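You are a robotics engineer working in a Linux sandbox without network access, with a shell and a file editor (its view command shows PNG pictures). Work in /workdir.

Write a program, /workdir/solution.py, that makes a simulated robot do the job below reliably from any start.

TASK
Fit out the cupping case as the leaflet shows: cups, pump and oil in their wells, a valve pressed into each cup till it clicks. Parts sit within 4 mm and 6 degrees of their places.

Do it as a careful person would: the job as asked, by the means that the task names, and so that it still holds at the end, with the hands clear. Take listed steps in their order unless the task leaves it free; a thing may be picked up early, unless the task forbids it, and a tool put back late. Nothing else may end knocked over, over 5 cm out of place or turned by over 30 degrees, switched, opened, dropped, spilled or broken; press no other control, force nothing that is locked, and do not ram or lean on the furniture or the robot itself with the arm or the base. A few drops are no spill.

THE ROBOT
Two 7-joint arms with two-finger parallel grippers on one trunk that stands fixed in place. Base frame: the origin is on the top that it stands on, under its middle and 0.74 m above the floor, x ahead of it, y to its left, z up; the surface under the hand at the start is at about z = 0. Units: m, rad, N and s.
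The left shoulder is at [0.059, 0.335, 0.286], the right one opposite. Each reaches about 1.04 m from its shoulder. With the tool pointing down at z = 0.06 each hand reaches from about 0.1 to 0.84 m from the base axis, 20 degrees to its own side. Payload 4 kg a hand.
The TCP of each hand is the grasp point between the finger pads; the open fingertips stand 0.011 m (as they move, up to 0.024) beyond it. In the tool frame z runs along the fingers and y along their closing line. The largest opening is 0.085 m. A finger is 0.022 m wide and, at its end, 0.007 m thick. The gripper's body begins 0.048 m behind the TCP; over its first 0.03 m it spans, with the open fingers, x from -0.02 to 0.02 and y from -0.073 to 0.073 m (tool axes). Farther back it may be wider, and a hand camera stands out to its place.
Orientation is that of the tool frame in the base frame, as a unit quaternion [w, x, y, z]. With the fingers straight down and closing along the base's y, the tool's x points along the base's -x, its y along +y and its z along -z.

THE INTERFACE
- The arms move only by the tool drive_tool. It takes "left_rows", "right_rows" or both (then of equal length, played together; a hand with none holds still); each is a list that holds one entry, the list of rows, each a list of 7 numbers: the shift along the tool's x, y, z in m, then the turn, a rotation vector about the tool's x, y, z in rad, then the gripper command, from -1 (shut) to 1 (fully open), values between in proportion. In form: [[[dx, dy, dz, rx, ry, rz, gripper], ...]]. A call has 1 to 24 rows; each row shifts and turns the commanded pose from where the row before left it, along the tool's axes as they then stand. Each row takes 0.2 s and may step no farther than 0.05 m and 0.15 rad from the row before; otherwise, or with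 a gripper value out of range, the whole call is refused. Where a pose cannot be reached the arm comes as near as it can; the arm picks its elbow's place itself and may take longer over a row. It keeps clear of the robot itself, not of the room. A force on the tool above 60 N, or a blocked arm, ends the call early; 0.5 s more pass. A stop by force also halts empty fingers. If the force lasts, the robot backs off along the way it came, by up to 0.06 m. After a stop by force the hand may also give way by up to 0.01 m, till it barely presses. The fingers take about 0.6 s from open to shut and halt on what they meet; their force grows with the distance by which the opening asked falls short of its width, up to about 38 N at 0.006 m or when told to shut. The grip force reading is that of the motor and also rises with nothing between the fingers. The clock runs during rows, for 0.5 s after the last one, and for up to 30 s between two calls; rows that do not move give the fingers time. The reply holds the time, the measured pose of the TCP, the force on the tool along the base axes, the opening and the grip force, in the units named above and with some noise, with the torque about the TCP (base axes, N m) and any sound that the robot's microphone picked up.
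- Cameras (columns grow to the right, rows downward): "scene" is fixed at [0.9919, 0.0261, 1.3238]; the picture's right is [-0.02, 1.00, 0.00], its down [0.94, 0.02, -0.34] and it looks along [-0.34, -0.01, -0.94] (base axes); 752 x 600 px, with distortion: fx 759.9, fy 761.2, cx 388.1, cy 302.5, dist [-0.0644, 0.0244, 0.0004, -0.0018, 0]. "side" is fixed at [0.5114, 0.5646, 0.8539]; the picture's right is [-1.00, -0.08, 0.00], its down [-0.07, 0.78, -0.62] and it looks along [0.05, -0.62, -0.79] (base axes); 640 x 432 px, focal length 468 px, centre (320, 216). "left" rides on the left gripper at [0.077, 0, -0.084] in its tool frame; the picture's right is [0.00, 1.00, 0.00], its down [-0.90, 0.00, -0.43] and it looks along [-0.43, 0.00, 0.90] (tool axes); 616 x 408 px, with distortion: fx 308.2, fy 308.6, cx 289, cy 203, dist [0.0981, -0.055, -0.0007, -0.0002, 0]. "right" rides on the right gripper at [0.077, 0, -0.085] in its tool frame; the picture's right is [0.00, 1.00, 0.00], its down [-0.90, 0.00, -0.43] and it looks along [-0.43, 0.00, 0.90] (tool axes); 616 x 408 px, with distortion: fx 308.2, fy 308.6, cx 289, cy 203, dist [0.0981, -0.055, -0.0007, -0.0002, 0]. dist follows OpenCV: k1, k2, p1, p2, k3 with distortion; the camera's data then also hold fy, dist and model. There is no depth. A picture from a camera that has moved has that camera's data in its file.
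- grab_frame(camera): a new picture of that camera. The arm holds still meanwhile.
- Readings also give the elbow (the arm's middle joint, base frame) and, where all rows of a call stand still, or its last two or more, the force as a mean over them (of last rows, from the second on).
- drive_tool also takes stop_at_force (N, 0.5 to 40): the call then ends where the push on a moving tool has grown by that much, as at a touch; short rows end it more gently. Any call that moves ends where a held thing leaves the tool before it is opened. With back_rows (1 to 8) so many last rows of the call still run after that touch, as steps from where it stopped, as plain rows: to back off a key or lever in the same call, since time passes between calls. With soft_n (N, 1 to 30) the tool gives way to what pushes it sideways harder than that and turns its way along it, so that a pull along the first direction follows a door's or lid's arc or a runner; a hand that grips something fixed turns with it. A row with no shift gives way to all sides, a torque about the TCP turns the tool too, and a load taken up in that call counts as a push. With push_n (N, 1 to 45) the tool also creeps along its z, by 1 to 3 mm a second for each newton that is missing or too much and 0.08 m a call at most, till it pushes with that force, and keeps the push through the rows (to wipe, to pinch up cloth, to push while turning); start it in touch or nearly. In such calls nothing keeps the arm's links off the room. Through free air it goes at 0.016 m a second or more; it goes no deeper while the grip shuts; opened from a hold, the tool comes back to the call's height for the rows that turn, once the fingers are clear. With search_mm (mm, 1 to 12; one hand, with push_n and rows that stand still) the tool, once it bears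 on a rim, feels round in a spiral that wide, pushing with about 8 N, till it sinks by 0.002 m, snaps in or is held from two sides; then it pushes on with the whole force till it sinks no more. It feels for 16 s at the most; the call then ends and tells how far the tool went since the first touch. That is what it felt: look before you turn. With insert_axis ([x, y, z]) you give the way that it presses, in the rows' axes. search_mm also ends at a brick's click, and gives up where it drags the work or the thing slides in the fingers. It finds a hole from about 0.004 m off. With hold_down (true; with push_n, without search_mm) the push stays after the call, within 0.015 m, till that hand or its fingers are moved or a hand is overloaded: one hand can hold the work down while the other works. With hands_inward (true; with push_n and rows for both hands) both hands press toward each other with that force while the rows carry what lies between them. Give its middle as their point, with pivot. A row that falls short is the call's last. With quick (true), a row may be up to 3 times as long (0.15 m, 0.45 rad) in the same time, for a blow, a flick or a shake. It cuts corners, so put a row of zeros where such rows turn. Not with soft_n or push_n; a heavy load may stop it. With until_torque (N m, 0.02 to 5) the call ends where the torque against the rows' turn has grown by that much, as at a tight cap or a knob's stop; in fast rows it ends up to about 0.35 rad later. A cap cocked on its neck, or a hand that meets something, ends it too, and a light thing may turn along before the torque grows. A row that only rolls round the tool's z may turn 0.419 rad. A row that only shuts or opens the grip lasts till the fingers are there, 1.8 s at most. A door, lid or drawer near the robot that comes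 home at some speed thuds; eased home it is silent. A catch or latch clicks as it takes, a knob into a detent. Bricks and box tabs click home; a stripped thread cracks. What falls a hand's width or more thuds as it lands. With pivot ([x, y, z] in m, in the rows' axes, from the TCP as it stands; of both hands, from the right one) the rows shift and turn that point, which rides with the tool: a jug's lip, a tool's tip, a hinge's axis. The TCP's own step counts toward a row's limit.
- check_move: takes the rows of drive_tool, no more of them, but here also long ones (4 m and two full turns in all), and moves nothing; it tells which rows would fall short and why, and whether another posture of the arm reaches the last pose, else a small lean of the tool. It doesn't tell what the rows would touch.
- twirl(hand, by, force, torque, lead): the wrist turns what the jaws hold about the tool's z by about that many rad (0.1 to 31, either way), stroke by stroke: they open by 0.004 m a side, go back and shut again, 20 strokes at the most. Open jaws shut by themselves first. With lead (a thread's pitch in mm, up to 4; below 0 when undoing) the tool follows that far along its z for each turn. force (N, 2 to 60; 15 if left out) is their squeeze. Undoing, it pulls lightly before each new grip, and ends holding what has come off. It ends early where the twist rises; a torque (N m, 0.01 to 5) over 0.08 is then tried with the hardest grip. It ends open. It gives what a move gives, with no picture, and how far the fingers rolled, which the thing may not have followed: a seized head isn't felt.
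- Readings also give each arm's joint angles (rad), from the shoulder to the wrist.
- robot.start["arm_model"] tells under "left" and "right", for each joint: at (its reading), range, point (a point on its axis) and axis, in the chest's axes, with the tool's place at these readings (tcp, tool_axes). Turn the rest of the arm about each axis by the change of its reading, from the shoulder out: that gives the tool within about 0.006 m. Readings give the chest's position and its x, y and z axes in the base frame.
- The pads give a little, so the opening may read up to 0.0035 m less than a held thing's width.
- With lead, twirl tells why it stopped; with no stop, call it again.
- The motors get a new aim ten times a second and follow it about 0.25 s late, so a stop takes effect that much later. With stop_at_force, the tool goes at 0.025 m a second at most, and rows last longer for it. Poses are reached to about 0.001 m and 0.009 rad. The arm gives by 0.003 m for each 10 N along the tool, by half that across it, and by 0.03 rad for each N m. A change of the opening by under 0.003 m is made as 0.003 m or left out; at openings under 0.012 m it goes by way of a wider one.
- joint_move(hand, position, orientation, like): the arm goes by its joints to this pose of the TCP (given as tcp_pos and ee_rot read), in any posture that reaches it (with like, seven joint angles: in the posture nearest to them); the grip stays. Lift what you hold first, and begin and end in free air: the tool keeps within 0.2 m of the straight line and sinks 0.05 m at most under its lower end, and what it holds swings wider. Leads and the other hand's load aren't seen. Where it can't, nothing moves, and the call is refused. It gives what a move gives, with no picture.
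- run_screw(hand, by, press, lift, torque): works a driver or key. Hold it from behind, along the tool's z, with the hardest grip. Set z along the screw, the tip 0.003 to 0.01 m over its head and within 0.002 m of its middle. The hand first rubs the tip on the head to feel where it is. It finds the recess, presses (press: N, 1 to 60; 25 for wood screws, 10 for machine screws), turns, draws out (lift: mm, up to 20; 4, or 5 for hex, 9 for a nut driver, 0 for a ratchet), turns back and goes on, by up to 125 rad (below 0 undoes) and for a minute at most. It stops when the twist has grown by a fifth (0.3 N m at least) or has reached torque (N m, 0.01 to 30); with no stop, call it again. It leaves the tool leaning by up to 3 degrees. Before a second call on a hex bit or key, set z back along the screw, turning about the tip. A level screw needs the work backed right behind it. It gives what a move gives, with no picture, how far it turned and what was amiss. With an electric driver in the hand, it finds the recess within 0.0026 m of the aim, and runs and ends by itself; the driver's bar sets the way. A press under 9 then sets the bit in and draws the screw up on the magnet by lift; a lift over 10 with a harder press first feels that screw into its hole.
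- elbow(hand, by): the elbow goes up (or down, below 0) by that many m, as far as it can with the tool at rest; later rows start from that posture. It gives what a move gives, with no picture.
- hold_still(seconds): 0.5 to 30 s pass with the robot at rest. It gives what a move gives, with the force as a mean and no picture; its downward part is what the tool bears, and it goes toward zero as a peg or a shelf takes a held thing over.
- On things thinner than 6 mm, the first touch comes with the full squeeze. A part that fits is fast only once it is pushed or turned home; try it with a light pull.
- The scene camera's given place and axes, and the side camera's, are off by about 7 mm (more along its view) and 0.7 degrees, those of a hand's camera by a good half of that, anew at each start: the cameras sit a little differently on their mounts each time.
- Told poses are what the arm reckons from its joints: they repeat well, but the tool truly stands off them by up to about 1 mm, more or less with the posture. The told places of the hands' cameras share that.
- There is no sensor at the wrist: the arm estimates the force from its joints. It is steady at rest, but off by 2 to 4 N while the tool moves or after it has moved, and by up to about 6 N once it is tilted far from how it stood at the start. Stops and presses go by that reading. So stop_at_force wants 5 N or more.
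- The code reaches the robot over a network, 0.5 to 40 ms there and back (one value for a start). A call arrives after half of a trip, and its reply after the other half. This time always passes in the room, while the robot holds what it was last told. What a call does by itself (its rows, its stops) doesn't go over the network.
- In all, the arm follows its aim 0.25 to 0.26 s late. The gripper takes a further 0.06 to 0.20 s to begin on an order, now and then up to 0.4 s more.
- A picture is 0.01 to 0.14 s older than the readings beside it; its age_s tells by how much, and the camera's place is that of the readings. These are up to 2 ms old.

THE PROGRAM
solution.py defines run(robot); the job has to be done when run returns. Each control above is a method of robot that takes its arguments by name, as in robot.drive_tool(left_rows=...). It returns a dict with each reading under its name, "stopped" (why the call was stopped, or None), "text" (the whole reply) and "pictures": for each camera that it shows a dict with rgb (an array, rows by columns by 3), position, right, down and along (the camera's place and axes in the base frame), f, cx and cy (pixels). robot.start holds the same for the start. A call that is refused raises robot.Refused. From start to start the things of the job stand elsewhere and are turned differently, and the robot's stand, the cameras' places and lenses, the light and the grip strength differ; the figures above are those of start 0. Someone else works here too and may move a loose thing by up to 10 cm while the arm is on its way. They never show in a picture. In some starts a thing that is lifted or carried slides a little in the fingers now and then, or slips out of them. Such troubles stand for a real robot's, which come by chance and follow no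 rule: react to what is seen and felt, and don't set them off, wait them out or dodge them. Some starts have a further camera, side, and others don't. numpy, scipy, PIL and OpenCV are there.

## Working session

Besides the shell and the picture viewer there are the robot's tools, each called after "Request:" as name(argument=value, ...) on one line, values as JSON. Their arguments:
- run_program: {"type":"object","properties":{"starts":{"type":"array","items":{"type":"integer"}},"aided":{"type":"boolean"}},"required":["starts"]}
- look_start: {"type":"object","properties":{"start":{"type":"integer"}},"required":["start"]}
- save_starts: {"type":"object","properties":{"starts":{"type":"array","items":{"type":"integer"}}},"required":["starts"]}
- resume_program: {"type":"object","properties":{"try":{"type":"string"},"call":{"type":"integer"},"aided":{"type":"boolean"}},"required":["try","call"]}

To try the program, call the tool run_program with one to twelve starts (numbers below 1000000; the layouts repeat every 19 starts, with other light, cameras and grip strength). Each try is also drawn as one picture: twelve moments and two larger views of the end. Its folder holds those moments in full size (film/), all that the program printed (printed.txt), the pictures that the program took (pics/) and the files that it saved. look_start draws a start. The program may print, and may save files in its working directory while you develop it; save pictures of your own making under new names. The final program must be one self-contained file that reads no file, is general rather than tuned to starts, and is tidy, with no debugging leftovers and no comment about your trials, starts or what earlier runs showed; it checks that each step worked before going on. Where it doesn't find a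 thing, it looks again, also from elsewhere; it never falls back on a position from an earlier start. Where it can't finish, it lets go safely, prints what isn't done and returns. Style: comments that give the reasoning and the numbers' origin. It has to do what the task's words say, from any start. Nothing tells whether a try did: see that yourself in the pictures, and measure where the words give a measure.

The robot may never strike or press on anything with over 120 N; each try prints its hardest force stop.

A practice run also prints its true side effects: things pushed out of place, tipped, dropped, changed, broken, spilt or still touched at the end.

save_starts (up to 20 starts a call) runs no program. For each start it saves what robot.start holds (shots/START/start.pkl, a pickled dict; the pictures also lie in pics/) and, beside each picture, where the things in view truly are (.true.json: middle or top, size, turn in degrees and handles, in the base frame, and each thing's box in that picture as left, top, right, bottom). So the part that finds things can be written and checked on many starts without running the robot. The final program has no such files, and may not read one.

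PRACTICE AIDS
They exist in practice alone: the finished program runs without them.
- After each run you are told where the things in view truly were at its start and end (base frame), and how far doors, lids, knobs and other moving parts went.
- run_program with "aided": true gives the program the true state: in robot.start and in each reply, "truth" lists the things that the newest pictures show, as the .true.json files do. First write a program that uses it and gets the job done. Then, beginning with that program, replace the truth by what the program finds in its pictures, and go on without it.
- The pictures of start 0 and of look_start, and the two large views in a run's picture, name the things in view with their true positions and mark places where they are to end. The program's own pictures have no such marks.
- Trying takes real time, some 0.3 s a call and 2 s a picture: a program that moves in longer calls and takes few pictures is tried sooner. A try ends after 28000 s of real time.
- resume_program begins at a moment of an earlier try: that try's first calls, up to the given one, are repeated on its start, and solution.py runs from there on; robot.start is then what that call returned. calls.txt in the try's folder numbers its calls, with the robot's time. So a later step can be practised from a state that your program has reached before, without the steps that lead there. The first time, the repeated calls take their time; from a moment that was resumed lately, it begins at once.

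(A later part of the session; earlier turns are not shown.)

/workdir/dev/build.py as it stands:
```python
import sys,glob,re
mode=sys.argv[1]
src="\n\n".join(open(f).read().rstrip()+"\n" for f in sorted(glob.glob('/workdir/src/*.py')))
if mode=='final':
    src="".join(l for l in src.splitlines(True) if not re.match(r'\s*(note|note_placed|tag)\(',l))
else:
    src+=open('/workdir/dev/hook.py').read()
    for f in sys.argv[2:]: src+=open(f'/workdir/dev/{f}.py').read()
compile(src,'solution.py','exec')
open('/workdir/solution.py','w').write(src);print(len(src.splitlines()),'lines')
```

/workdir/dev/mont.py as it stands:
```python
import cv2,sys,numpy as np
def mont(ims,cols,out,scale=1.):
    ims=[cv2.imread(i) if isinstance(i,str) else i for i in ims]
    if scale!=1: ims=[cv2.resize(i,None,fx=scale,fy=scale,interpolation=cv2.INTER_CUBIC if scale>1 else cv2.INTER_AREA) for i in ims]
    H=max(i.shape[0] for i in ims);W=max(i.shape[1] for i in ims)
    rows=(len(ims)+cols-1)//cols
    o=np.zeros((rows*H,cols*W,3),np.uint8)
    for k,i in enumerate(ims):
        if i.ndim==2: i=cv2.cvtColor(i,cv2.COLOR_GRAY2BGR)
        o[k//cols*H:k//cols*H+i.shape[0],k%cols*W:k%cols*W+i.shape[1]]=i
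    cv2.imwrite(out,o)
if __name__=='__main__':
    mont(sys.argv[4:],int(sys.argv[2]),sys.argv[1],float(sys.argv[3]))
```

```bash
cd /workdir && cat src/50_arm.py src/45_fit.py src/47_parts.py
```

```text
# ----------------------------------------------------------------------------------------------
# The arms
# ----------------------------------------------------------------------------------------------

class Trouble(Exception):
    """A step did not go as planned."""


class Stance:
    """A pose of the tool with a level closing line. The heading is that of the camera's side and
    is not wrapped, so it tells which way round the wrist is wound; pitch raises that side."""

    def __init__(self, pos, heading, pitch=0.0):
        self.pos, self.heading, self.pitch = np.array(pos, float), heading, pitch

    @property
    def pose(self):
        x = np.cos(self.pitch) * level(self.heading) + np.sin(self.pitch) * UP
        y = level(self.heading - np.pi / 2)
        return Pose(self.pos, np.column_stack([x, y, np.cross(x, y)]))

    def shifted(self, shift):
        return Stance(self.pos + shift, self.heading, self.pitch)

    def at_height(self, z):
        return self.shifted((z - self.pos[2]) * UP)

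    def toward(self, other, share):
        return Stance(self.pos + share * (other.pos - self.pos),
                      self.heading + share * (other.heading - self.heading),
                      self.pitch + share * (other.pitch - self.pitch))


def box_points(low, high, step):
    """Points on the faces of a box."""
    axes = [np.linspace(a, b, int(np.ceil((b - a) / step)) + 1) for a, b in zip(low, high)]
    points = np.stack(np.meshgrid(*axes), -1).reshape(-1, 3)
    return points[((points == low) | (points == high)).any(1)]


# Palm and wrist, the camera's bracket and the boxes on either side, in the tool's frame.
HAND_BODY = np.vstack([box_points(low, high, 0.015) for low, high in (
    ((-0.020, -0.045, -0.078), (0.020, 0.045, -0.048)), ((-0.046, -0.046, -0.300), (0.046, 0.046, -0.078)),
    ((0.046, -0.030, -0.115), (0.100, 0.030, -0.066)), ((-0.072, -0.030, -0.125), (-0.046, 0.030, -0.068)),
    ((0.046, -0.048, -0.210), (0.090, 0.048, -0.130)))])


def hand_points(opening):
    """Points on the hand in the tool's frame. A finger thickens from its tip to its knuckle."""
    gap, tip = opening / 2, finger_tip(opening)
    stations = (0.0, 0.018, 0.045, 0.058, 0.085)
    outer = (gap + 0.0075, gap + 0.014, gap + 0.032, max(gap + 0.032, 0.05), max(gap + 0.032, 0.062))
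    half_width = (0.011, 0.0135, 0.0195, 0.0195, 0.0195)
    back, across, out = (a.ravel() for a in np.meshgrid(
        np.linspace(0, 0.085, 18), np.linspace(-1, 1, 5), np.linspace(0, 1, 4)))
    finger = np.c_[across * np.interp(back, stations, half_width),
                   gap + out * (np.interp(back, stations, outer) - gap), tip - back]
    return np.vstack([finger, finger * (1, -1, 1), HAND_BODY])


class Arm:
    UPPER, FORE, HAND = 0.4208, 0.3143, 0.309  # shoulder to elbow to wrist to TCP (arm model)
    WIDEST = 0.085
    STEP, TWIST = 0.035, 0.135                 # per row, safely inside the limits of drive_tool
    TOUCH = 6.0                                # N; the force reading alone wanders by up to 4

    def __init__(self, robot, name):
        self.robot, self.name = robot, name
        self.side = 1 if name == "left" else -1
        joints = robot.start["arm_model"][name]["point"]
        self.shoulder = robot.start["chest position"] + np.array([*joints[0][:2], joints[1][2]])
        self.mount = np.zeros(6)
        self.asked = self.WIDEST
        self.load = None    # the Part in the fingers, in the tool's frame
        self.sounds = []
        self.barred = []    # stances that the robot has said it can't get to
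        self.read(robot.start)
        self.adopt()

    def read(self, reply):
        w, x, y, z = reply[self.name + "_ee_rot"]
        self.pose = Pose(reply[self.name + "_tcp_pos"], Rotation.from_quat((x, y, z, w)).as_matrix())
        self.force = np.array(reply[self.name + "_force"])
        self.opening = reply[self.name + "_opening"]
        self.grip_force = reply[self.name + "_grasp_force"]
        self.joints = reply[self.name + "_joint angles"]
        self.elbow = np.array(reply[self.name + "_elbow"])
        if reply.get("heard"):
            self.sounds.append(str(reply["heard"]))

    def adopt(self):
        """Count further rows from the measured pose. (Rows chain from the commanded one, which
        the robot doesn't tell; so it is kept here.)"""
        self.command = self.pose
        wound = self.azimuth(self.pose.pos) - self.side * self.joints[6]
        heading = wound + wrap(bearing(self.pose.rot[:, 1]) + np.pi / 2 - wound)
        self.stance = Stance(self.pose.pos, heading, np.arcsin(self.pose.rot[2, 0]))

    def azimuth(self, pos):
        return bearing(pos - self.shoulder)

    def strain(self, stance):
        """0 for an easy stance, rising toward the joints' limits, infinite close to them.
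        The elbow is taken to stand straight up, as it must to clear the leaflet."""
        if any(apart(stance.pos, other.pos) < 0.015 and abs(stance.heading - other.heading) < 0.15
               and abs(stance.pitch - other.pitch) < 0.05 for other in self.barred):
            return np.inf
        pose = stance.pose
        reach = pose.pos - self.HAND * pose.axis - self.shoulder
        length, azimuth = np.linalg.norm(reach), bearing(reach)
        if not 0.258 < length < 0.722:   # the elbow folds to 0.243 and stretches to 0.735
            return np.inf
        lift = np.arcsin(reach[2] / length) + np.arccos(
            (self.UPPER ** 2 + length ** 2 - self.FORE ** 2) / (2 * self.UPPER * length))
        forearm = unit(reach - self.UPPER * (np.cos(lift) * level(azimuth) + np.sin(lift) * UP))
        hinge = unit(np.cross(forearm, pose.axis))
        bend = np.arccos(forearm @ pose.axis)
        roll = np.arccos(np.clip(hinge @ level(azimuth + np.pi / 2), -1, 1))
        wound = stance.heading - azimuth
        twist = wound + wrap(np.arctan2(np.cross(hinge, pose.rot[:, 1]) @ pose.axis, -hinge @ pose.rot[:, 1]) - wound)
        # Each measure with the value from which it counts and the one that it may not reach.
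        shares = [(value - easy) / (limit - easy) for value, easy, limit in (
            (length, 0.62, 0.722), (length, 0.30, 0.258), (bend, 1.7, 1.98), (bend, 0.4, 0.15),
            (roll, 0.5, 1.3), (abs(twist), 1.2, 2.6), (abs(azimuth), 1.6, 2.0))]
        return np.inf if max(shares) >= 1 else float(np.sum(np.maximum(shares, 0) ** 2))

    def rows(self, stances):
        """The rows that lead from the commanded pose through these stances, with the grip as asked."""
        poses = [self.command] + [stance.pose for stance in stances]
        steps = [a.inverse() @ b for a, b in zip(poses, poses[1:])]
        return [[*step.pos.tolist(), *Rotation.from_matrix(step.rot).as_rotvec().tolist(),
                 2 * self.asked / self.WIDEST - 1] for step in steps]

    def can_follow(self, stances):
        """Ask the robot, which keeps wider of its own body than this program's shapes tell."""
        some = [stances[int(k)] for k in np.linspace(0, len(stances) - 1, min(len(stances), 24)).round()]
        return "fall short" not in self.robot.check_move(**{self.name + "_rows": [self.rows(some)]})["text"]

    def drive(self, rows, **options):
        """Play up to 24 rows; tell whether they ran to their end."""
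        reply = self.robot.drive_tool(**{self.name + "_rows": [rows]}, **options)
        self.read(reply)
        return not reply["stopped"] and not any("out of reach" in key for key in reply)

    def follow(self, stances, step=STEP, **options):
        """Go through these stances in straight lines; tell whether the tool got to the last."""
        way, last = [], self.stance
        for stance in stances:
            count = int(np.ceil(max(np.linalg.norm(stance.pos - last.pos) / step, 1e-6,
                                    np.hypot(stance.heading - last.heading, stance.pitch - last.pitch) / self.TWIST)))
            way += [last.toward(stance, (k + 1) / count) for k in range(count)]
            last = stance
        for first in range(0, len(way), 24):
            batch = way[first:first + 24]
            if not self.drive(self.rows(batch), **options):
                self.adopt()
                return False
            self.command, self.stance = batch[-1].pose, batch[-1]
        return True

    def move(self, *stances, step=STEP):
        """A move through free air, on which nothing should happen."""
        arrived = self.follow(stances, step)
        if self.load and not self.holding():
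            raise Trouble(f"the {self.load.kind.name} slipped from the fingers")
        if not arrived:
            raise Trouble(f"the {self.name} arm was stopped on its way")
        # The arm misses each aim by up to 1 mm at random, so only a quarter of the miss is put
        # down to an error in the pose that the rows are counted from.
        miss = self.command.inverse() @ self.pose
        self.command = self.command @ Pose(miss.pos / 4, turn(Rotation.from_matrix(miss.rot).as_rotvec() / 4))

    def feel(self, stance, step=0.005):
        """Go slowly toward a stance and stop at a touch; tell whether there was one."""
        return not self.follow([stance], step, stop_at_force=self.TOUCH)

    def grip(self, opening):
        self.asked = float(np.clip(opening, 0, self.WIDEST))
        self.drive([[0.0] * 6 + [2 * self.asked / self.WIDEST - 1]] * 2)

    def holding(self):
        """A part keeps the fingers near its own width, and they press on it."""
        return abs(self.opening - self.load.kind.width) < 0.0035 and self.grip_force > 7

    def look(self):
        picture = self.robot.grab_frame(camera=self.name)["pictures"][self.name]
        return View(picture, self.pose, self.opening, self.mount)

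    def rest(self):
        """Out to its own side and high, where it hides nothing and is in nobody's way."""
        azimuth = 0.55 * self.side
        return Stance(self.shoulder * (1, 1, 0) + 0.40 * level(azimuth) + 0.38 * UP, azimuth)

    def unfold(self):
        """From the start posture, which may have the shoulder flipped over and the wrist wound up,
        go to rest with the elbow straight up. A joint move may sink by 0.05 m, so it begins well
        above the leaflet."""
        rest = self.rest()
        self.follow([self.stance.at_height(rest.pos[2])])
        x, y, z, w = Rotation.from_matrix(rest.pose.rot).as_quat()
        try:
            self.read(self.robot.joint_move(hand=self.name, position=rest.pos.tolist(), orientation=[w, x, y, z],
                                            like=[-0.55, 0.2, 0.0, 1.45, 0.0, 1.5, 0.0]))
            self.adopt()
        except self.robot.Refused:
            self.move(rest)
            self.read(self.robot.elbow(hand=self.name, by=0.2))
# ----------------------------------------------------------------------------------------------
# Measuring the case and the parts by their edges
# ----------------------------------------------------------------------------------------------

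def well_edges(view, pose):
    """A well's far wall is a dark band between the foam and the floor; at its near rim the grey
    foam meets the blue floor."""
    rims = [circle((x, y, FOAM_TOP), kind.radius + PLAY, 48) for kind, x, y in CUP_WELLS + [OIL_WELL]]
    rims.append(rectangle((*SLOT, FOAM_TOP), SLOT_HALF, 0.003, 0.004))
    camera, deep = pose.local(view.pos), (FOAM_TOP - WELL_FLOOR) * UP
    runs = []
    for points, directions, middle in rims:
        out = np.cross(directions, UP)
        out *= np.sign(((points - middle) * out).sum(1))[:, None]
        rays = points - camera
        wall = (rays * out).sum(1) * deep[2] * view.focal[0] / (rays * rays).sum(1)  # its width in pixels
        far, near = wall > 3, wall < -1
        runs += [(points[far], directions[far], middle, -8 * LIGHT),
                 (points[far] - deep, directions[far], middle - deep, 8 * LIGHT),
                 (points[near], directions[near], middle, 10 * BLUE)]
    return runs


def case_edges(view, pose):
    """The wells, and the blue rim where it stands against what lies beyond."""
    points, directions, middle = rectangle((0, 0, 0.0208), CASE_HALF, 0.003, 0.012)
    beyond = ((points - pose.local(view.pos)) * points * (1 - np.abs(directions)))[:, :2].sum(1) > 0
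    return Edges(view, pose, well_edges(view, pose) + [(points[beyond], directions[beyond], middle, 6 * BLUE)])


def part_edges(kind, setting="loose"):
    """The model of a kind of part that is "loose", "held" or "seated". Against the dark case a cup
    is lighter rather than bluer, the face of its neck shows, and the foam hides what is below it.
    Behind the top of a held cup there may be anything."""
    def model(view, pose):
        runs = outline(view, pose, kind)
        if setting != "loose" and kind in CUPS:
            runs = [(*run, np.where((run[0][:, 2:] > 0.02) & (setting == "held"), ANY, 12 * LIGHT))
                    for run in (runs[0][:3], circle(kind.top * UP, NECK, 48))]
            runs.append((*circle(kind.top * UP, BORE, 32), -12 * LIGHT))
        if setting == "seated":
            runs = [(points[shown], directions[shown], inner, np.broadcast_to(colour, points.shape)[shown])
                    for points, directions, inner, colour in runs for shown in [pose.apply(points)[:, 2] > FOAM_TOP]]
        return Edges(view, pose, runs)
    return model


def shifting(pose):
    """Poses near this one, for parameters that are a shift in x, y, z and a turn in plan."""
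    return lambda x: Pose(pose.pos + x[:3], turn(x[3] * UP) @ pose.rot)


def shifts(reach, step, yaws=(0.0,)):
    """Parameters for shifting() that cover a square in plan."""
    along = np.arange(-round(reach / step), round(reach / step) + 1) * step
    return grid(along, along, [0.0], yaws)


def pixel_size(view, pos):
    return np.linalg.norm(pos - view.pos) / view.focal[0]


def calibrate(views, case):
    """How a hand's camera sits on its mount, and where the case is, from views of the empty case."""
    def arrange(x):
        for view in views:
            view.remount(x[:6])
        return shifting(case)((*x[6:8], 0.0, x[8]))

    x, hits, share = refine(views, case_edges, arrange, [0.004] * 3 + [0.008] * 3 + [0.01, 0.01, 0.03],
                            (12, 9, 6, 4, 3, 2, 2))
    note("calibrated", hits, share, x[:6] * 1e3)
    return x[:6], arrange(x), share


def fit_case(view, case, parts):
    """The case's pose from what a view shows of it beside these parts; None if it isn't about there.
    Few edges may fit a wrong place as well, so a jump is believed only if it fits clearly better."""
    view, arrange = view.without(body for part in parts for body in part.bodies()), shifting(case)
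    still, moved = (refine([view], case_edges, arrange, (0.003, 0.003, 0.0002, 0.01), (4, 2, 2), x)
                    for x in (None, search(view, case_edges, arrange, shifts(0.005, 0.001), 2)))
    x, hits, share = moved if moved[1] > 1.3 * still[1] + 3 else still
    note("case", x * 1e3, hits, share)
    return arrange(x) if hits > 25 and share > 0.55 else None


def fit_part(views, part, setting="loose"):
    """A standing or lying part's pose from views of it; None if the last doesn't show it about there.
    Two views from different distances tell its height as well, and so does the pump's length."""
    model, arrange = part_edges(part.kind, setting), shifting(part.pose)
    x = search(views[-1], model, arrange, shifts(0.004, 0.001), 2)
    height = 0.004 if part.kind is PUMP else 0.002 if len(views) > 1 and part.kind is not VALVE else 0.0003
    x, hits, share = refine(views, model, arrange, (0.003, 0.003, height, 0.03), (4, 2, 2), x)
    sure = rating(views[-1], model, arrange(x))
    note("part", x * 1e3, hits, share, sure)
    # A part that is there rates 0.4 or more, a cup seen past a held valve 0.33 or more.
    return arrange(x) if sure > (0.32 if setting == "loose" else 0.24) else None


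def fit_held(view, load, setting):
    """The pose of the part in the fingers, in the tool's frame, given the one at which it was
    gripped, and how far it has slid. Flat pads leave it free only to slide along them and to
    swivel between them."""
    pads = np.array([0.0, 0.0, finger_tip(view.opening) - 0.006])
    model = part_edges(load.kind, setting)

    def arrange(x):
        rot = turn((0.0, x[3], x[4]))
        return view.tool @ Pose(pads + x[:3] + rot @ (load.pose.pos - pads), rot @ load.pose.rot)

    x, hits, share = refine([view], model, arrange, (0.0007, 0.001, 0.0003, 0.008, 0.01), (4, 2, 2))
    note("held", x * 1e3, hits, share)
    # Down by more than 5 mm, a valve's knob would be out of the pads.
    sinks = np.linspace(-0.001, 0.005, 7) if load.kind is VALVE else np.linspace(-0.006, 0.015, 15)
    for swivel in (0.25, 1.0):
        if share < (0.8 if swivel < 1 else 0.45):
            options = grid(np.linspace(-0.006, 0.006, 9), [x[1]], sinks, np.arange(-swivel, swivel + 0.01, 0.05), [0.0])
            slid = refine([view], model, arrange, (0.003, 0.001, sinks[-1] / 3, 0.15, 0.01), (4, 3, 2, 2),
                          search(view, model, arrange, options, 3))
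            note("  slid", slid[0] * 1e3, *slid[1:])
            # One view tells depth poorly, so a slide is believed only if it fits clearly better.
            if slid[1] > 1.15 * hits + 3 and slid[2] > share + 0.1:
                x, hits, share = slid
    # A swivel counts by what it does 3 cm from the pads.
    return view.tool.inverse() @ arrange(x), np.linalg.norm((x[0], x[2], 0.03 * x[3]))
# ----------------------------------------------------------------------------------------------
# Finding the loose parts
# ----------------------------------------------------------------------------------------------

# For each family of parts: the colour measure in which its plainest piece stands out, by how much
# at least (half of the usual), where on the axis that piece is, and about its radius.
MARKS = (((PUMP,), GREEN, 0.12, 0.0, 0.016), ((VALVE,), YELLOW, 0.35, 0.017, 0.007),
         ((OIL,), -LIGHT, 0.2, 0.068, 0.010), (CUPS, CYAN, 0.06, 0.026, 0.02))


def spots(view, colour, least, height, radius):
    """Points at some height over the table where a colour measure stands out from three quarters
    of a ring round them, the clearest first."""
    step = 0.0025
    xs, ys = np.arange(0.0, 0.95, step), np.arange(-0.75, 0.75, step)
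    points = grid(xs, ys, [height]).reshape(len(xs), len(ys), 3)
    pixels = view.project(points)
    free = view.free_at(pixels).astype(np.float32)
    plan, weight = (cv2.GaussianBlur(image, (0, 0), radius / 2 / step)
                    for image in (view.sample(view.smooth(1) @ colour, pixels) * free, free))
    plan = np.where(weight > 0.5, plan / (weight + 1e-6), -9)
    peaks = np.argwhere((plan > -9) & (plan == cv2.dilate(plan, np.ones((2 * int(radius / step) + 1,) * 2))))
    ring = np.round(circle(np.zeros(3), 2 * radius / step, 12)[0][:, :2]).astype(int)
    around = np.sort(plan[tuple(np.clip(peaks[:, None] + ring, 0, np.array(plan.shape) - 1).T)], 0)
    seen = (around > -9).sum(0)
    contrast = (plan[tuple(peaks.T)] - around[-1 - seen // 4, np.arange(len(peaks))]) * (seen > 5)
    return [points[tuple(peaks[k])] for k in np.argsort(-contrast)[:16] if contrast[k] > least]


def match(view, kind, poses, reach):
    """The rating and the pose of a part that best explains a view within reach of some poses."""
    model, size = part_edges(kind), pixel_size(view, poses[0].pos)
    step = max(reach / 6, size)
    blur = max(2, round(1.2 * step / size))
    poses = [shifting(pose)(search(view, model, shifting(pose), shifts(reach, step), blur)) for pose in poses]

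    def settle(pose):
        pose = shifting(pose)(refine([view], model, shifting(pose), (0.004, 0.004, 0.0002, 0.1), (blur + 2, 3, 2))[0])
        return rating(view, model, pose), pose

    results = [settle(pose) for pose in sorted(poses, key=lambda pose: -rating(view, model, pose, blur))[:3]]
    if kind is PUMP:
        results.append(settle(reversed_pump(max(results, key=lambda result: result[0])[1])))
        tag("pump", [(result[0], result[1]) for result in results])
    return max(results, key=lambda result: result[0])


def reversed_pump(pose):
    """The pose of a pump whose barrel lies in the same place, but the other way round."""
    return Pose.along(pose.apply((0, 0, -0.011)), -pose.axis)


def find_parts(view):
    """The parts in a view. Real ones rate 0.4 to 0.7; a tray's corner can pass for half a cup."""
    found = []
    for kinds, colour, least, along, radius in MARKS:
        floor = RACK_TOP if kinds == (VALVE,) else TRAY_TOP
        for spot in spots(view, colour, least, floor + (along or PUMP.width / 2), radius):
            if any(part.gaps(spot[None])[0] < 0.003 for _, part in found):
                continue
            if kinds == (PUMP,):
                poses, reach = [Pose.along(spot, level(yaw)) for yaw in np.arange(0, 2 * np.pi, np.pi / 10)], 0.036
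            else:
                poses, reach = [Pose(spot - along * UP)], radius * 0.5 + 0.006
            options = [(*match(view, kind, poses, reach), kind) for kind in kinds]
            sure, pose, kind = max(options, key=lambda option: option[0])
            tag("cand", kind.name, sure, pose, [o[0] for o in options])
            if sure > (0.36 if kind in (OIL, PUMP) else 0.45):
                found.append((sure, Part(kind, pose)))
    return [part for _, part in found]
```

```bash
cd /workdir && cat dev/hook.py dev/watch.py dev/sum.py; python3 dev/build.py dev watch
```

```text
# ---- dev hook ----
import pickle, sys, time, traceback
_LOG, _CALLS, _S = [], [], dict(tag="", job=None, truth=None, clock=0.0, n=0, seen={})
np.set_printoptions(suppress=True, precision=3, linewidth=200, floatmode="maxprec")
def _vinfo(arm):
    try:
        near = lambda key: min([t for t in _S["truth"] if key in t["name"]], key=lambda t: apart(t["centre"], arm.pose.pos))
        v, u = near("cup valve"), near("vacuum")
        return "v%d/%d c%d" % (v["centre"][2] * 1e3, v["tilt"], u["tilt"])
    except Exception: return ""
def tag(t, *more):
    if not more: _S["tag"] = t
def note_placed(*a): pass
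def note(*a):
    print("[%d %.0f]" % (_S["n"], _S["clock"]), *[round(float(x), 4) if isinstance(x, (float, np.floating)) else x for x in a], file=_S["out"]); _S["out"].flush()
class _Spy:
    def __init__(self, robot): self._r = robot; self.start = robot.start; self.Refused = robot.Refused
    def __getattr__(self, name):
        def call(**k):
            r = getattr(self._r, name)(**k)
            _S["n"] += 1; _S["clock"] = r.get("clock", _S["clock"]); _S["truth"] = r.get("truth", _S["truth"]); _S.get("watch", len)(r)
            ex = {a: b for a, b in r.items() if not a.startswith(("left_", "right_", "chest")) and a not in ("text", "stopped", "clock", "truth", "pictures", "taken") and "joints allow" not in a}
            if ex and name != "check_move" and not all("changed by as much" in str(b) or a == "heard" and b == "snap" for a, b in ex.items()): note("   reply", ex)
            if name != "grab_frame":
                _CALLS.append(dict(n=_S["n"], name=name, k=k, r={a: b for a, b in r.items() if a not in ("text", "pictures")}))
            else:
                job = _S["job"]; cam = k["camera"]; arm = {a.name: a for a in job.arms}.get(cam); room = job.room
                pr = lambda p: (p.kind.name, p.pose.pos.copy(), p.pose.rot.copy())
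                _LOG.append(dict(n=_S["n"], tag=_S["tag"], cam=cam, pic={a: b for a, b in r["pictures"][cam].items() if a != "rgb"}, truth=r.get("truth"),
                                 p=arm and arm.pose.pos.copy(), R=arm and arm.pose.rot.copy(), w=arm and arm.opening, mount=arm and arm.mount.copy(),
                                 load=arm and arm.load and pr(arm.load), placed={SEATS.index(s): pr(s) for s in room.placed},
                                 loose=[pr(p) for p in room.loose], case=room.case and (room.case.pos, room.case.rot), leaflet=room.leaflet and (room.leaflet.pos, room.leaflet.rot)))
            return r
        return call
_init = Job.__init__
def _init2(self, robot): _S["job"] = self; _init(self, robot)
Job.__init__ = _init2
_vinit = View.__init__
def _vinit2(self, *a, **k): _vinit(self, *a, **k); self.truth = _S["truth"]
View.__init__ = _vinit2
_run = run
def run(robot):
    _S["out"] = open("out.txt", "w"); t0 = time.time()
    try: _run(_Spy(robot))
    except Exception:
        traceback.print_exc(file=_S["out"]); print("CRASH")
    note("END real %.0f s, cpu %.0f s" % (time.time() - t0, time.process_time()))
    pickle.dump(_LOG, open("log.pkl", "wb")); pickle.dump(_CALLS, open("calls.pkl", "wb"))

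# ---- truth watcher (prints only; nothing flows back) ----
_KN = {'large': LARGE, 'medium': MEDIUM, 'small': SMALL, 'cup valve': VALVE, 'oil': OIL, 'pump': PUMP}
def _tpart(t):
    for k, K in _KN.items():
        if k in t['name']:
            p = Part(K, Pose.along(t['centre'], level(np.radians(t['yaw']))) if K is PUMP else Pose([*t['centre'][:2], t['centre'][2] - K.top / 2])); p.t = t
            return p
def _tparts(): return [p for p in map(_tpart, _S["truth"] or []) if p]
def _tcase():
    for t in _S["truth"] or []:
        if 'case' in t['name']: return Pose.flat(*t['centre'][:2], np.radians(t['yaw']))
def _near(kind, pos):
    c = [p for p in _tparts() if p.kind is kind]
    return min(c, key=lambda p: np.linalg.norm(p.pose.pos - pos)) if c else None
def note_placed(room, seat):
    case = _tcase()
    if case is None: return
    goal = case @ seat.pose; p = _near(seat.kind, goal.pos)
    if p is None: note("placed: no truth"); return
    d = (p.pose.pos - goal.pos) * 1e3
    note("placed", "BAD" if np.abs(d).max() > 2.6 else "", d, "tilt", p.t['tilt'], p.t['yaw'], "case err", (room.case.pos - case.pos)[:2] * 1e3)
_upd = Room.update
def _upd2(self, view):
    _upd(self, view)
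    if not _S["truth"]: return
    note("loose", "".join(p.kind.name[0] for p in self.loose))
    for p in self.loose:
        if view.sees(np.vstack(p.bodies())).mean() > 0.9:
            q = _near(p.kind, p.pose.pos)
            if q is None or apart(q.pose.pos, p.pose.pos) > 0.012 or q.pose.axis @ p.pose.axis < 0.98: note("   PHANTOM", p.kind.name, p.pose.pos)
    for q in _tparts():
        if case_gaps(self.case, q.pose.pos[None] * (1, 1, 0))[0] > 0 and not any(apart(q.pose.pos, p.pose.pos) < 0.015 for p in self.loose): note("   UNKNOWN", q.kind.name, q.t['centre'], q.t['tilt'])
Room.update = _upd2
_fh = fit_held
def fit_held(view, load, setting):
    rr = _fh(view, load, setting); r = rr[0]; p = _near(load.kind, (view.tool @ r).pos)
    if p:
        d = (view.tool.local(p.pose.pos) - r.pos) * 1e3
        note("held err", "OFF" if np.abs(d).max() > 2.5 else "", d, "tilt", p.t['tilt'], "est %.0f" % np.degrees(np.arcsin((view.tool @ r).axis[2]) if load.kind is PUMP else np.arccos(min(1, (view.tool @ r).axis[2]))), 'slide %.1f' % (rr[1] * 1e3))
    return rr
_K = dict(known=[], held=None)
def _watch(r):
    T = r.get("truth"); job = _S["job"]
    if not T or not job: return
    tools = [np.array(r.get(a.name + "_tcp_pos", a.pose.pos)) for a in job.arms]
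    arm = job.busy; mine = None
    if arm and arm.load and arm.name + "_ee_rot" in r:
        w, x, y, z = r[arm.name + "_ee_rot"]; tool = Pose(r[arm.name + "_tcp_pos"], Rotation.from_quat((x, y, z, w)).as_matrix())
        p = _near(arm.load.kind, (tool @ arm.load.pose).pos)
        if p:
            mine = p.t; now = tool.local(p.t['centre']); h = _K["held"]
            if h and h[0] is arm.load and r[arm.name + "_grasp_force"] + 99 * (arm.asked < p.kind.width) > 7 and (np.abs(now - h[1]).max() > 0.0025 or abs(p.t['tilt'] - h[2]) > 3): note("   SLIDE", p.kind.name, (now - h[1]) * 1e3, "tilt", h[2], p.t['tilt'], p.t['centre'], "open", r[arm.name + "_opening"])
            _K["held"] = (arm.load, now, p.t['tilt'])
    for t in T:
        same = [k for k in _K["known"] if k['name'] == t['name']]
        k = min(same, key=lambda k: np.linalg.norm(np.array(k['centre']) - t['centre'])) if same else None
        if k is not None and np.linalg.norm(np.array(k['centre']) - t['centre']) < 0.003 and abs(k['tilt'] - t['tilt']) < 8: continue
        if t is not mine and k is not None and _S["n"] > 14 and min(np.linalg.norm(p - t['centre']) for p in tools) > 0.045 * (1 + (t['tilt'] < 8 and _S["tag"] == "over")):
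            note("   CHANGE", t['name'], t['centre'], t['yaw'], "tilt", t['tilt'], "nearest was", k['centre'])
        _K["known"].append(t)
_S["watch"] = _watch
import sys,glob,re
for d in sorted(glob.glob('/workdir/runs/'+sys.argv[1]+'*')):
    T=open(d+'/out.txt').read().splitlines()
    tilts=[re.search(r'tilt (\d+)',l).group(1) for l in T if 'placed' in l and 'tilt' in l]
    print(d.split('/')[-1],T[-1],'tilts',' '.join(tilts))
    for l in T:
        if re.search(r'[A-Z]{3,}|reply|Trace|Error|no truth',l) and 'END' not in l: print('   ',l[:210])
1688 lines
```

Request:
run_program(starts=[122,125,116,142], aided=true)

```text
start 122: the program ran to its end; ended at 443 s after 399 calls; force stops 0; side effects: none; picture: runs/024_start122/film.png
truly, at the start (base frame, m): cupping case middle [0.479, 0.023, 0.011], turned 16.0 degrees; large vacuum cup middle [0.407, -0.238, 0.033], turned 82.0 degrees; large vacuum cup middle [0.555, -0.339, 0.033], turned 82.0 degrees; medium vacuum cup middle [0.396, -0.318, 0.033], turned 82.0 degrees; medium vacuum cup middle [0.486, -0.249, 0.033], turned 82.0 degrees; small vacuum cup middle [0.476, -0.328, 0.033], turned 82.0 degrees; small vacuum cup middle [0.566, -0.26, 0.033], turned 82.0 degrees; hand pump middle [0.418, 0.318, 0.017], turned -178.0 degrees; glide oil bottle middle [0.363, 0.232, 0.042], turned 164.0 degrees; cup valve middle [0.573, 0.24, 0.018], turned 92.0 degrees; cup valve middle [0.528, 0.238, 0.018], turned 92.0 degrees; cup valve middle [0.571, 0.29, 0.018], turned 92.0 degrees; cup valve middle [0.526, 0.288, 0.018], turned 92.0 degrees; cup valve middle [0.569, 0.34, 0.018], turned 92.0 degrees; cup valve middle [0.524, 0.338, 0.018], turned 92.0 degrees; cup tray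 middle [0.481, -0.289, 0.006], turned 82.0 degrees
truly, at the end (base frame, m): cupping case middle [0.479, 0.023, 0.011], turned 16.0 degrees; large vacuum cup middle [0.391, -0.01, 0.038], turned 100.0 degrees; large vacuum cup middle [0.371, 0.061, 0.038], turned 125.0 degrees; medium vacuum cup middle [0.467, 0.011, 0.038], turned 113.0 degrees; medium vacuum cup middle [0.447, 0.082, 0.038], turned 119.0 degrees; small vacuum cup middle [0.515, 0.102, 0.038], turned 126.0 degrees; small vacuum cup middle [0.536, 0.03, 0.038], turned 112.0 degrees; hand pump middle [0.475, -0.056, 0.022], turned 15.0 degrees; glide oil bottle middle [0.58, 0.081, 0.047], turned 145.0 degrees; cup valve middle [0.536, 0.03, 0.073], turned 91.0 degrees; cup valve middle [0.515, 0.102, 0.073], turned 88.0 degrees; cup valve middle [0.467, 0.011, 0.073], turned 93.0 degrees; cup valve middle [0.447, 0.082, 0.073], turned 88.0 degrees; cup valve middle [0.371, 0.061, 0.073], turned 96.0 degrees; cup valve middle [0.391, -0.01, 0.073], turned 92.0 degrees
The case is fitted out.

start 125: the program ran to its end; ended at 442 s after 402 calls; force stops 0; side effects: none; picture: runs/024_start125/film.png
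truly, at the start (base frame, m): cupping case middle [0.509, -0.037, 0.011], turned 37.0 degrees; large vacuum cup middle [0.61, -0.233, 0.033], turned 131.0 degrees; large vacuum cup middle [0.783, -0.188, 0.033], turned 131.0 degrees; medium vacuum cup middle [0.662, -0.293, 0.033], turned 131.0 degrees; medium vacuum cup middle [0.67, -0.18, 0.033], turned 131.0 degrees; small vacuum cup middle [0.722, -0.241, 0.033], turned 131.0 degrees; small vacuum cup middle [0.73, -0.128, 0.033], turned 131.0 degrees; hand pump middle [0.225, 0.132, 0.017], turned -123.0 degrees; glide oil bottle middle [0.284, 0.11, 0.042], turned 129.0 degrees; cup valve middle [0.378, 0.213, 0.018], turned 147.0 degrees; cup valve middle [0.354, 0.175, 0.018], turned 147.0 degrees; cup valve middle [0.336, 0.24, 0.018], turned 147.0 degrees; cup valve middle [0.312, 0.203, 0.018], turned 147.0 degrees; cup valve middle [0.294, 0.268, 0.018], turned 147.0 degrees; cup valve middle [0.27, 0.23, 0.018], turned 147.0 degrees; leaflet middle [0.258, -0.216, 0.133], turned 136.0 degrees
truly, at the end (base frame, m): cupping case middle [0.509, -0.037, 0.011], turned 37.0 degrees; large vacuum cup middle [0.394, -0.043, 0.038], turned 128.0 degrees; large vacuum cup middle [0.438, -0.101, 0.038], turned 117.0 degrees; medium vacuum cup middle [0.457, 0.005, 0.038], turned 145.0 degrees; medium vacuum cup middle [0.501, -0.053, 0.038], turned 137.0 degrees; small vacuum cup middle [0.514, 0.049, 0.038], turned 174.0 degrees; small vacuum cup middle [0.559, -0.01, 0.038], turned 146.0 degrees; hand pump middle [0.537, -0.108, 0.027], turned 38.0 degrees; glide oil bottle middle [0.581, 0.053, 0.047], turned 160.0 degrees; cup valve middle [0.514, 0.049, 0.073], turned 150.0 degrees; cup valve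 middle [0.501, -0.053, 0.073], turned 142.0 degrees; cup valve middle [0.457, 0.005, 0.073], turned 146.0 degrees; cup valve middle [0.438, -0.1, 0.073], turned 148.0 degrees; cup valve middle [0.559, -0.01, 0.073], turned 146.0 degrees; cup valve middle [0.394, -0.043, 0.073], turned 142.0 degrees
The case is fitted out.

start 116: the program ran to its end; ended at 444 s after 399 calls; force stops 0; side effects: none; picture: runs/024_start116/film.png
truly, at the start (base frame, m): cupping case middle [0.473, -0.087, 0.011], turned 87.0 degrees; large vacuum cup middle [0.405, -0.37, 0.033], turned 61.0 degrees; large vacuum cup middle [0.574, -0.462, 0.033], turned 83.0 degrees; medium vacuum cup middle [0.415, -0.443, 0.033], turned 83.0 degrees; medium vacuum cup middle [0.504, -0.373, 0.033], turned 83.0 degrees; small vacuum cup middle [0.495, -0.452, 0.033], turned 83.0 degrees; small vacuum cup middle [0.584, -0.383, 0.033], turned 83.0 degrees; hand pump middle [0.414, 0.218, 0.017], turned -170.0 degrees; glide oil bottle middle [0.421, 0.166, 0.042], turned 81.0 degrees; cup valve middle [0.578, 0.161, 0.018], turned 100.0 degrees; cup valve middle [0.534, 0.154, 0.018], turned 100.0 degrees; cup valve middle [0.57, 0.21, 0.018], turned 100.0 degrees; cup valve middle [0.525, 0.203, 0.018], turned 100.0 degrees; cup valve middle [0.561, 0.26, 0.018], turned 100.0 degrees; cup valve middle [0.517, 0.252, 0.018], turned 100.0 degrees; valve tray middle [0.471, 0.194, 0.007], turned 100.0 degrees
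truly, at the end (base frame, m): cupping case middle [0.473, -0.087, 0.011], turned 87.0 degrees; large vacuum cup middle [0.475, -0.18, 0.038], turned 75.0 degrees; large vacuum cup middle [0.404, -0.177, 0.038], turned 99.0 degrees; medium vacuum cup middle [0.481, -0.103, 0.038], turned 107.0 degrees; medium vacuum cup middle [0.406, -0.099, 0.038], turned 101.0 degrees; small vacuum cup middle [0.411, -0.027, 0.038], turned 128.0 degrees; small vacuum cup middle [0.485, -0.031, 0.038], turned 112.0 degrees; hand pump middle [0.545, -0.114, 0.022], turned 87.0 degrees; glide oil bottle middle [0.45, 0.027, 0.047], turned 79.0 degrees; cup valve middle [0.411, -0.027, 0.073], turned 96.0 degrees; cup valve middle [0.485, -0.031, 0.073], turned 102.0 degrees; cup valve middle [0.481, -0.103, 0.073], turned 102.0 degrees; cup valve middle [0.406, -0.099, 0.073], turned 98.0 degrees; cup valve middle [0.404, -0.177, 0.073], turned 94.0 degrees; cup valve middle [0.475, -0.18, 0.073], turned 104.0 degrees; cup tray middle [0.499, -0.413, 0.006], turned 83.0 degrees
The case is fitted out.

start 142: the program ran to its end; ended at 416 s after 389 calls; force stops 0; side effects: none; picture: runs/024_start142/film.png
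truly, at the start (base frame, m): cupping case middle [0.39, 0.086, 0.011], turned 138.0 degrees; large vacuum cup middle [0.51, -0.131, 0.033], turned 127.0 degrees; large vacuum cup middle [0.686, -0.099, 0.033], turned 127.0 degrees; medium vacuum cup middle [0.558, -0.195, 0.033], turned 127.0 degrees; medium vacuum cup middle [0.574, -0.083, 0.033], turned 127.0 degrees; small vacuum cup middle [0.622, -0.147, 0.033], turned 127.0 degrees; small vacuum cup middle [0.638, -0.035, 0.033], turned 127.0 degrees; hand pump middle [0.121, 0.229, 0.017], turned -135.0 degrees; glide oil bottle middle [0.204, 0.181, 0.042], turned 163.0 degrees; cup valve middle [0.287, 0.277, 0.018], turned 135.0 degrees; cup valve middle [0.256, 0.245, 0.018], turned 135.0 degrees; cup valve middle [0.252, 0.312, 0.018], turned 135.0 degrees; cup valve middle [0.22, 0.281, 0.018], turned 135.0 degrees; cup valve middle [0.217, 0.348, 0.018], turned 135.0 degrees; cup valve middle [0.185, 0.316, 0.018], turned 135.0 degrees; valve tray middle [0.181, 0.242, 0.007], turned 135.0 degrees
truly, at the end (base frame, m): cupping case middle [0.39, 0.086, 0.011], turned 138.0 degrees; large vacuum cup middle [0.417, -0.026, 0.038], turned 133.0 degrees; large vacuum cup middle [0.466, 0.03, 0.038], turned 149.0 degrees; medium vacuum cup middle [0.407, 0.082, 0.038], turned 150.0 degrees; medium vacuum cup middle [0.359, 0.026, 0.038], turned 128.0 degrees; small vacuum cup middle [0.303, 0.074, 0.038], turned 167.0 degrees; small vacuum cup middle [0.354, 0.129, 0.038], turned 158.0 degrees; hand pump middle [0.458, 0.126, 0.022], turned 138.0 degrees; glide oil bottle middle [0.287, 0.139, 0.047], turned 131.0 degrees; cup valve middle [0.407, 0.082, 0.073], turned 138.0 degrees; cup valve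 middle [0.417, -0.026, 0.073], turned 139.0 degrees; cup valve middle [0.354, 0.129, 0.073], turned 131.0 degrees; cup valve middle [0.466, 0.03, 0.073], turned 136.0 degrees; cup valve middle [0.359, 0.026, 0.073], turned 131.0 degrees; cup valve middle [0.303, 0.074, 0.073], turned 138.0 degrees
The case is fitted out.
```

```bash
cd /workdir && python3 dev/sum.py 024; sed -n '/== 13/,$p' runs/024_start125/out.txt | cut -c1-200; cat dev/lib.py
```

```text
024_start116 [399 444] END real 620 s, cpu 27 s tilts 0 0 0 0 0 0 0 0 0 0 0 0 0 9 0 9
    [393 434] DOUBT [13]
024_start122 [399 443] END real 613 s, cpu 27 s tilts 0 0 0 0 0 0 0 0 0 0 0 0 0 3 0 3 3
    [391 430] DOUBT [13]
    [394 433] DOUBT [13]
024_start125 [402 442] END real 612 s, cpu 25 s tilts 0 0 0 0 0 0 0 0 0 0 0 0 0 10 10 10 0
    [380 413] held err OFF [ 2.637 -1.153 -0.764] tilt 5 est 0 slide 0.4
    [384 420] held err OFF [ 3.149  0.318 -1.277] tilt 5 est 0 slide 0.6
    [390 426] placed BAD [3.432 3.144 5.   ] tilt 10 38.0 case err [-0.92  -0.181]
    [390 426] DOUBT [13]
    [393 430] placed BAD [3.432 3.144 5.   ] tilt 10 38.0 case err [0.082 0.063]
    [393 430] DOUBT [13]
    [396 433] placed BAD [3.432 3.144 5.   ] tilt 10 38.0 case err [-0.151  0.469]
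024_start142 [389 416] END real 589 s, cpu 26 s tilts 0 0 0 0 0 0 0 0 0 0 0 0 0 4 0
[364 393] == 13 pump
[370 405] loose p
[371 405] grip left -0.13 [-0.007 -0.     0.018] twist -1.2409
[374 408] part [ 0.784  1.654 -2.052  1.918] 422 0.6806 0.5015
[376 410] part [-0.175 -0.132  1.225 -0.77 ] 314 0.4743 0.447
[378 412] gripped 0.0256 18.2
[380 413] held [-0.302  0.474 -0.145  3.627 -0.81 ] 169 0.5382
[380 413]   slid [ 1.212  0.477 -2.486 23.249 -1.009] 200 0.6309
[380 413] held err OFF [ 2.637 -1.153 -0.764] tilt 5 est 0 slide 0.4
[384 420] held [-0.564 -0.629 -0.207  4.338  1.555] 189 0.6058
[384 420]   slid [ 2.987 -0.615 -5.811 52.031  3.446] 204 0.6316
[384 420] held err OFF [ 3.149  0.318 -1.277] tilt 5 est 0 slide 0.6
[384 420] case [-1.487 -0.178  0.052 -1.007] 79 0.8681
[386 422] lowered False [1.199 0.601 7.654] [0.7 0.5 2.3]
[390 426] case [-0.397 -1.152 -0.014  1.617] 106 0.9815
[390 426] placed BAD [3.432 3.144 5.   ] tilt 10 38.0 case err [-0.92  -0.181]
[390 426] part [ 4.115  2.599  1.726 -2.033] 51 0.1984 0.5434
[390 426] inspect pump [4.115 2.599 1.726]
[390 426] DOUBT [13]
[393 430] case [1.002 0.244 0.076 0.191] 154 0.9747
[393 430] placed BAD [3.432 3.144 5.   ] tilt 10 38.0 case err [0.082 0.063]
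[393 430] part [ 1.297  3.342 -0.777 36.686] 109 0.8134 0.6181
[393 430] inspect pump [ 1.297  3.342 -0.777]
[393 430] DOUBT [13]
[396 433] case [-0.233  0.406 -0.124 -0.809] 136 0.9855
[396 433] placed BAD [3.432 3.144 5.   ] tilt 10 38.0 case err [-0.151  0.469]
[396 433] part [-1.281 -0.385 -7.357  2.366] 33 0.75 0.7632
[396 433] inspect pump [-1.281 -0.385 -7.357]
[399 436] case [ 0.244 -0.796 -0.027  0.382] 174 0.9943
[399 436] placed  [-0.208 -2.139  0.1  ] tilt 0 142.0 case err [ 0.093 -0.327]
[399 436] part [-0.804 -1.116 -0.031 -0.379] 35 0.9722 0.6902
[399 436] inspect valve [-0.804 -1.116 -0.031]
[399 436] part [-1.083 -0.236 -0.025  0.193] 38 0.9744 0.703
[399 436] inspect valve [-1.083 -0.236 -0.025]
[399 436] part [ 0.437 -0.805 -0.036 -0.152] 27 0.7941 0.7104
[399 436] inspect valve [ 0.437 -0.805 -0.036]
[399 436] part [-0.327  0.375 -0.027 -0.662] 37 0.9737 0.708
[399 436] inspect valve [-0.327  0.375 -0.027]
[399 436] part [ 0.517 -0.151 -0.037  0.227] 29 0.8056 0.7056
[399 436] inspect valve [ 0.517 -0.151 -0.037]
[399 436] part [ 0.714 -0.299 -0.025 -0.227] 37 0.9737 0.6924
[399 436] inspect valve [ 0.714 -0.299 -0.025]
[399 436] part [ 0.507 -0.527 -0.039  0.159] 116 0.9587 0.5418
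[399 436] inspect oil [ 0.507 -0.527 -0.039]
[399 436] part [ 1.492  1.368 -2.967  9.591] 122 0.5398 0.51
[399 436] inspect pump [ 1.492  1.368 -2.967]
[402 442] END real 612 s, cpu 25 s
import glob,sys,pickle
sys.path.insert(0,'/workdir/dev')
from mont import mont
note=tag=lambda *a:None
for _f in sorted(glob.glob('/workdir/src/*.py')): exec(compile(open(_f).read(),_f,'exec'))
np.set_printoptions(suppress=True,linewidth=160,precision=4)
def load(d): return pickle.load(open(d+'/log.pkl','rb'))
def mkview(e,mount=np.zeros(6)):
    if e['cam'] in('left','right'): return View(e['pic'],Pose(e['p'],e['R']),e['w'],mount)
    return View(e['pic'])
def draw(view,pts,im=None,k=3,col=(0,0,255)):
    if im is None: im=cv2.resize(view.rgb[...,::-1].astype(np.uint8),None,fx=k,fy=k,interpolation=cv2.INTER_CUBIC)
    for u in view.project(pts): cv2.circle(im,(int(round((u[0]+.5)*k-.5)),int(round((u[1]+.5)*k-.5))),0 if k<3 else 1,col,-1)
    return im
def crop(view,im,p,r,k=3):
    u=(view.project(np.array(p))*k).astype(int);pad=cv2.copyMakeBorder(im,r,r,r,r,0)
    u=np.clip(u,0,[im.shape[1],im.shape[0]])
    return pad[u[1]:u[1]+2*r,u[0]:u[0]+2*r]
sys.path.insert(0,'/workdir');from tab import truth
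KN={'large':LARGE,'medium':MEDIUM,'small':SMALL,'cup valve':VALVE,'oil':OIL,'pump':PUMP}
def tpart(t):
    for k,K in KN.items():
        if k in t['name']:
            p=Part(K,Pose.along(t['centre'],level(np.radians(t['yaw']))) if K is PUMP else Pose([*t['centre'][:2],t['foot_top_z'][0]]));p.t=t
            return p
def tget(T,key):
    for t in T:
        if key in t['name']: return Pose.flat(*t['centre'][:2],np.radians(t['yaw']-(90 if key=='leaflet' else 0)))
def start(s): return pickle.load(open(f'/workdir/shots/{s}/start.pkl','rb'))
def sview(d,cam):
    if cam in('left','right'):
        w,x,y,z=d[cam+'_ee_rot'];return View(d['pictures'][cam],Pose(d[cam+'_tcp_pos'],Rotation.from_quat((x,y,z,w)).as_matrix()),d[cam+'_opening'])
    return View(d['pictures'][cam])

import os
KINDS={k.name:k for k in (*CUPS,VALVE,OIL,PUMP)}
def entries(d):
    d=d if '/' in d else glob.glob('/workdir/runs/'+d+'*')[0]
    L=load(d)
    F=sorted((f for f in glob.glob(d+'/pics/*.png') if not os.path.basename(f).startswith('000')),key=lambda f:int(os.path.basename(f).split('_')[0]))
    F=F[len(F)-len(L):]
    for e,f in zip(L,F):
        assert e['cam'] in f,(e['cam'],f); e['file']=f; e['run']=os.path.basename(d)
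    return L
def ev(e,mount=None):
    pic=dict(e['pic'])
    if 'rgb' not in pic: pic['rgb']=cv2.imread(e['file'])[...,::-1]
    if e['cam'] in('left','right'): return View(pic,Pose(e['p'],e['R']),e['w'],np.array(e['mount'] if mount is None else mount))
    return View(pic)
def mk(t): return Part(KINDS[t[0]],Pose(t[1],t[2]))
try: MOUNTS=pickle.load(open('/workdir/dev/mounts.pkl','rb'))
except Exception: MOUNTS={}
def cv(e): return ev(e,MOUNTS.get((e['run'],e['cam'])))
def zoom(view,centre,half,k,pts=(),gain=1.0):
    u=np.round(view.project(np.array(centre))).astype(int); x0,y0=u-half
    im=cv2.copyMakeBorder(np.clip(view.rgb[...,::-1]*gain,0,255).astype(np.uint8),600,600,600,600,0)[y0+600:y0+600+2*half,x0+600:x0+600+2*half]
    im=cv2.resize(im,None,fx=k,fy=k,interpolation=cv2.INTER_CUBIC)
    for P,col in pts:
        U=P if P.shape[-1]==2 else view.project(P)
        for p in U: cv2.circle(im,(int(round((p[0]-x0+.5)*k-.5)),int(round((p[1]-y0+.5)*k-.5))),1 if k>2 else 0,col,-1)
    return im
def near_truth(e,kind,pos):
    c=[p for p in map(tpart,e['truth']) if p and p.kind is kind]
    return min(c,key=lambda p:np.linalg.norm(p.pose.pos-pos)) if c else None
import re
```

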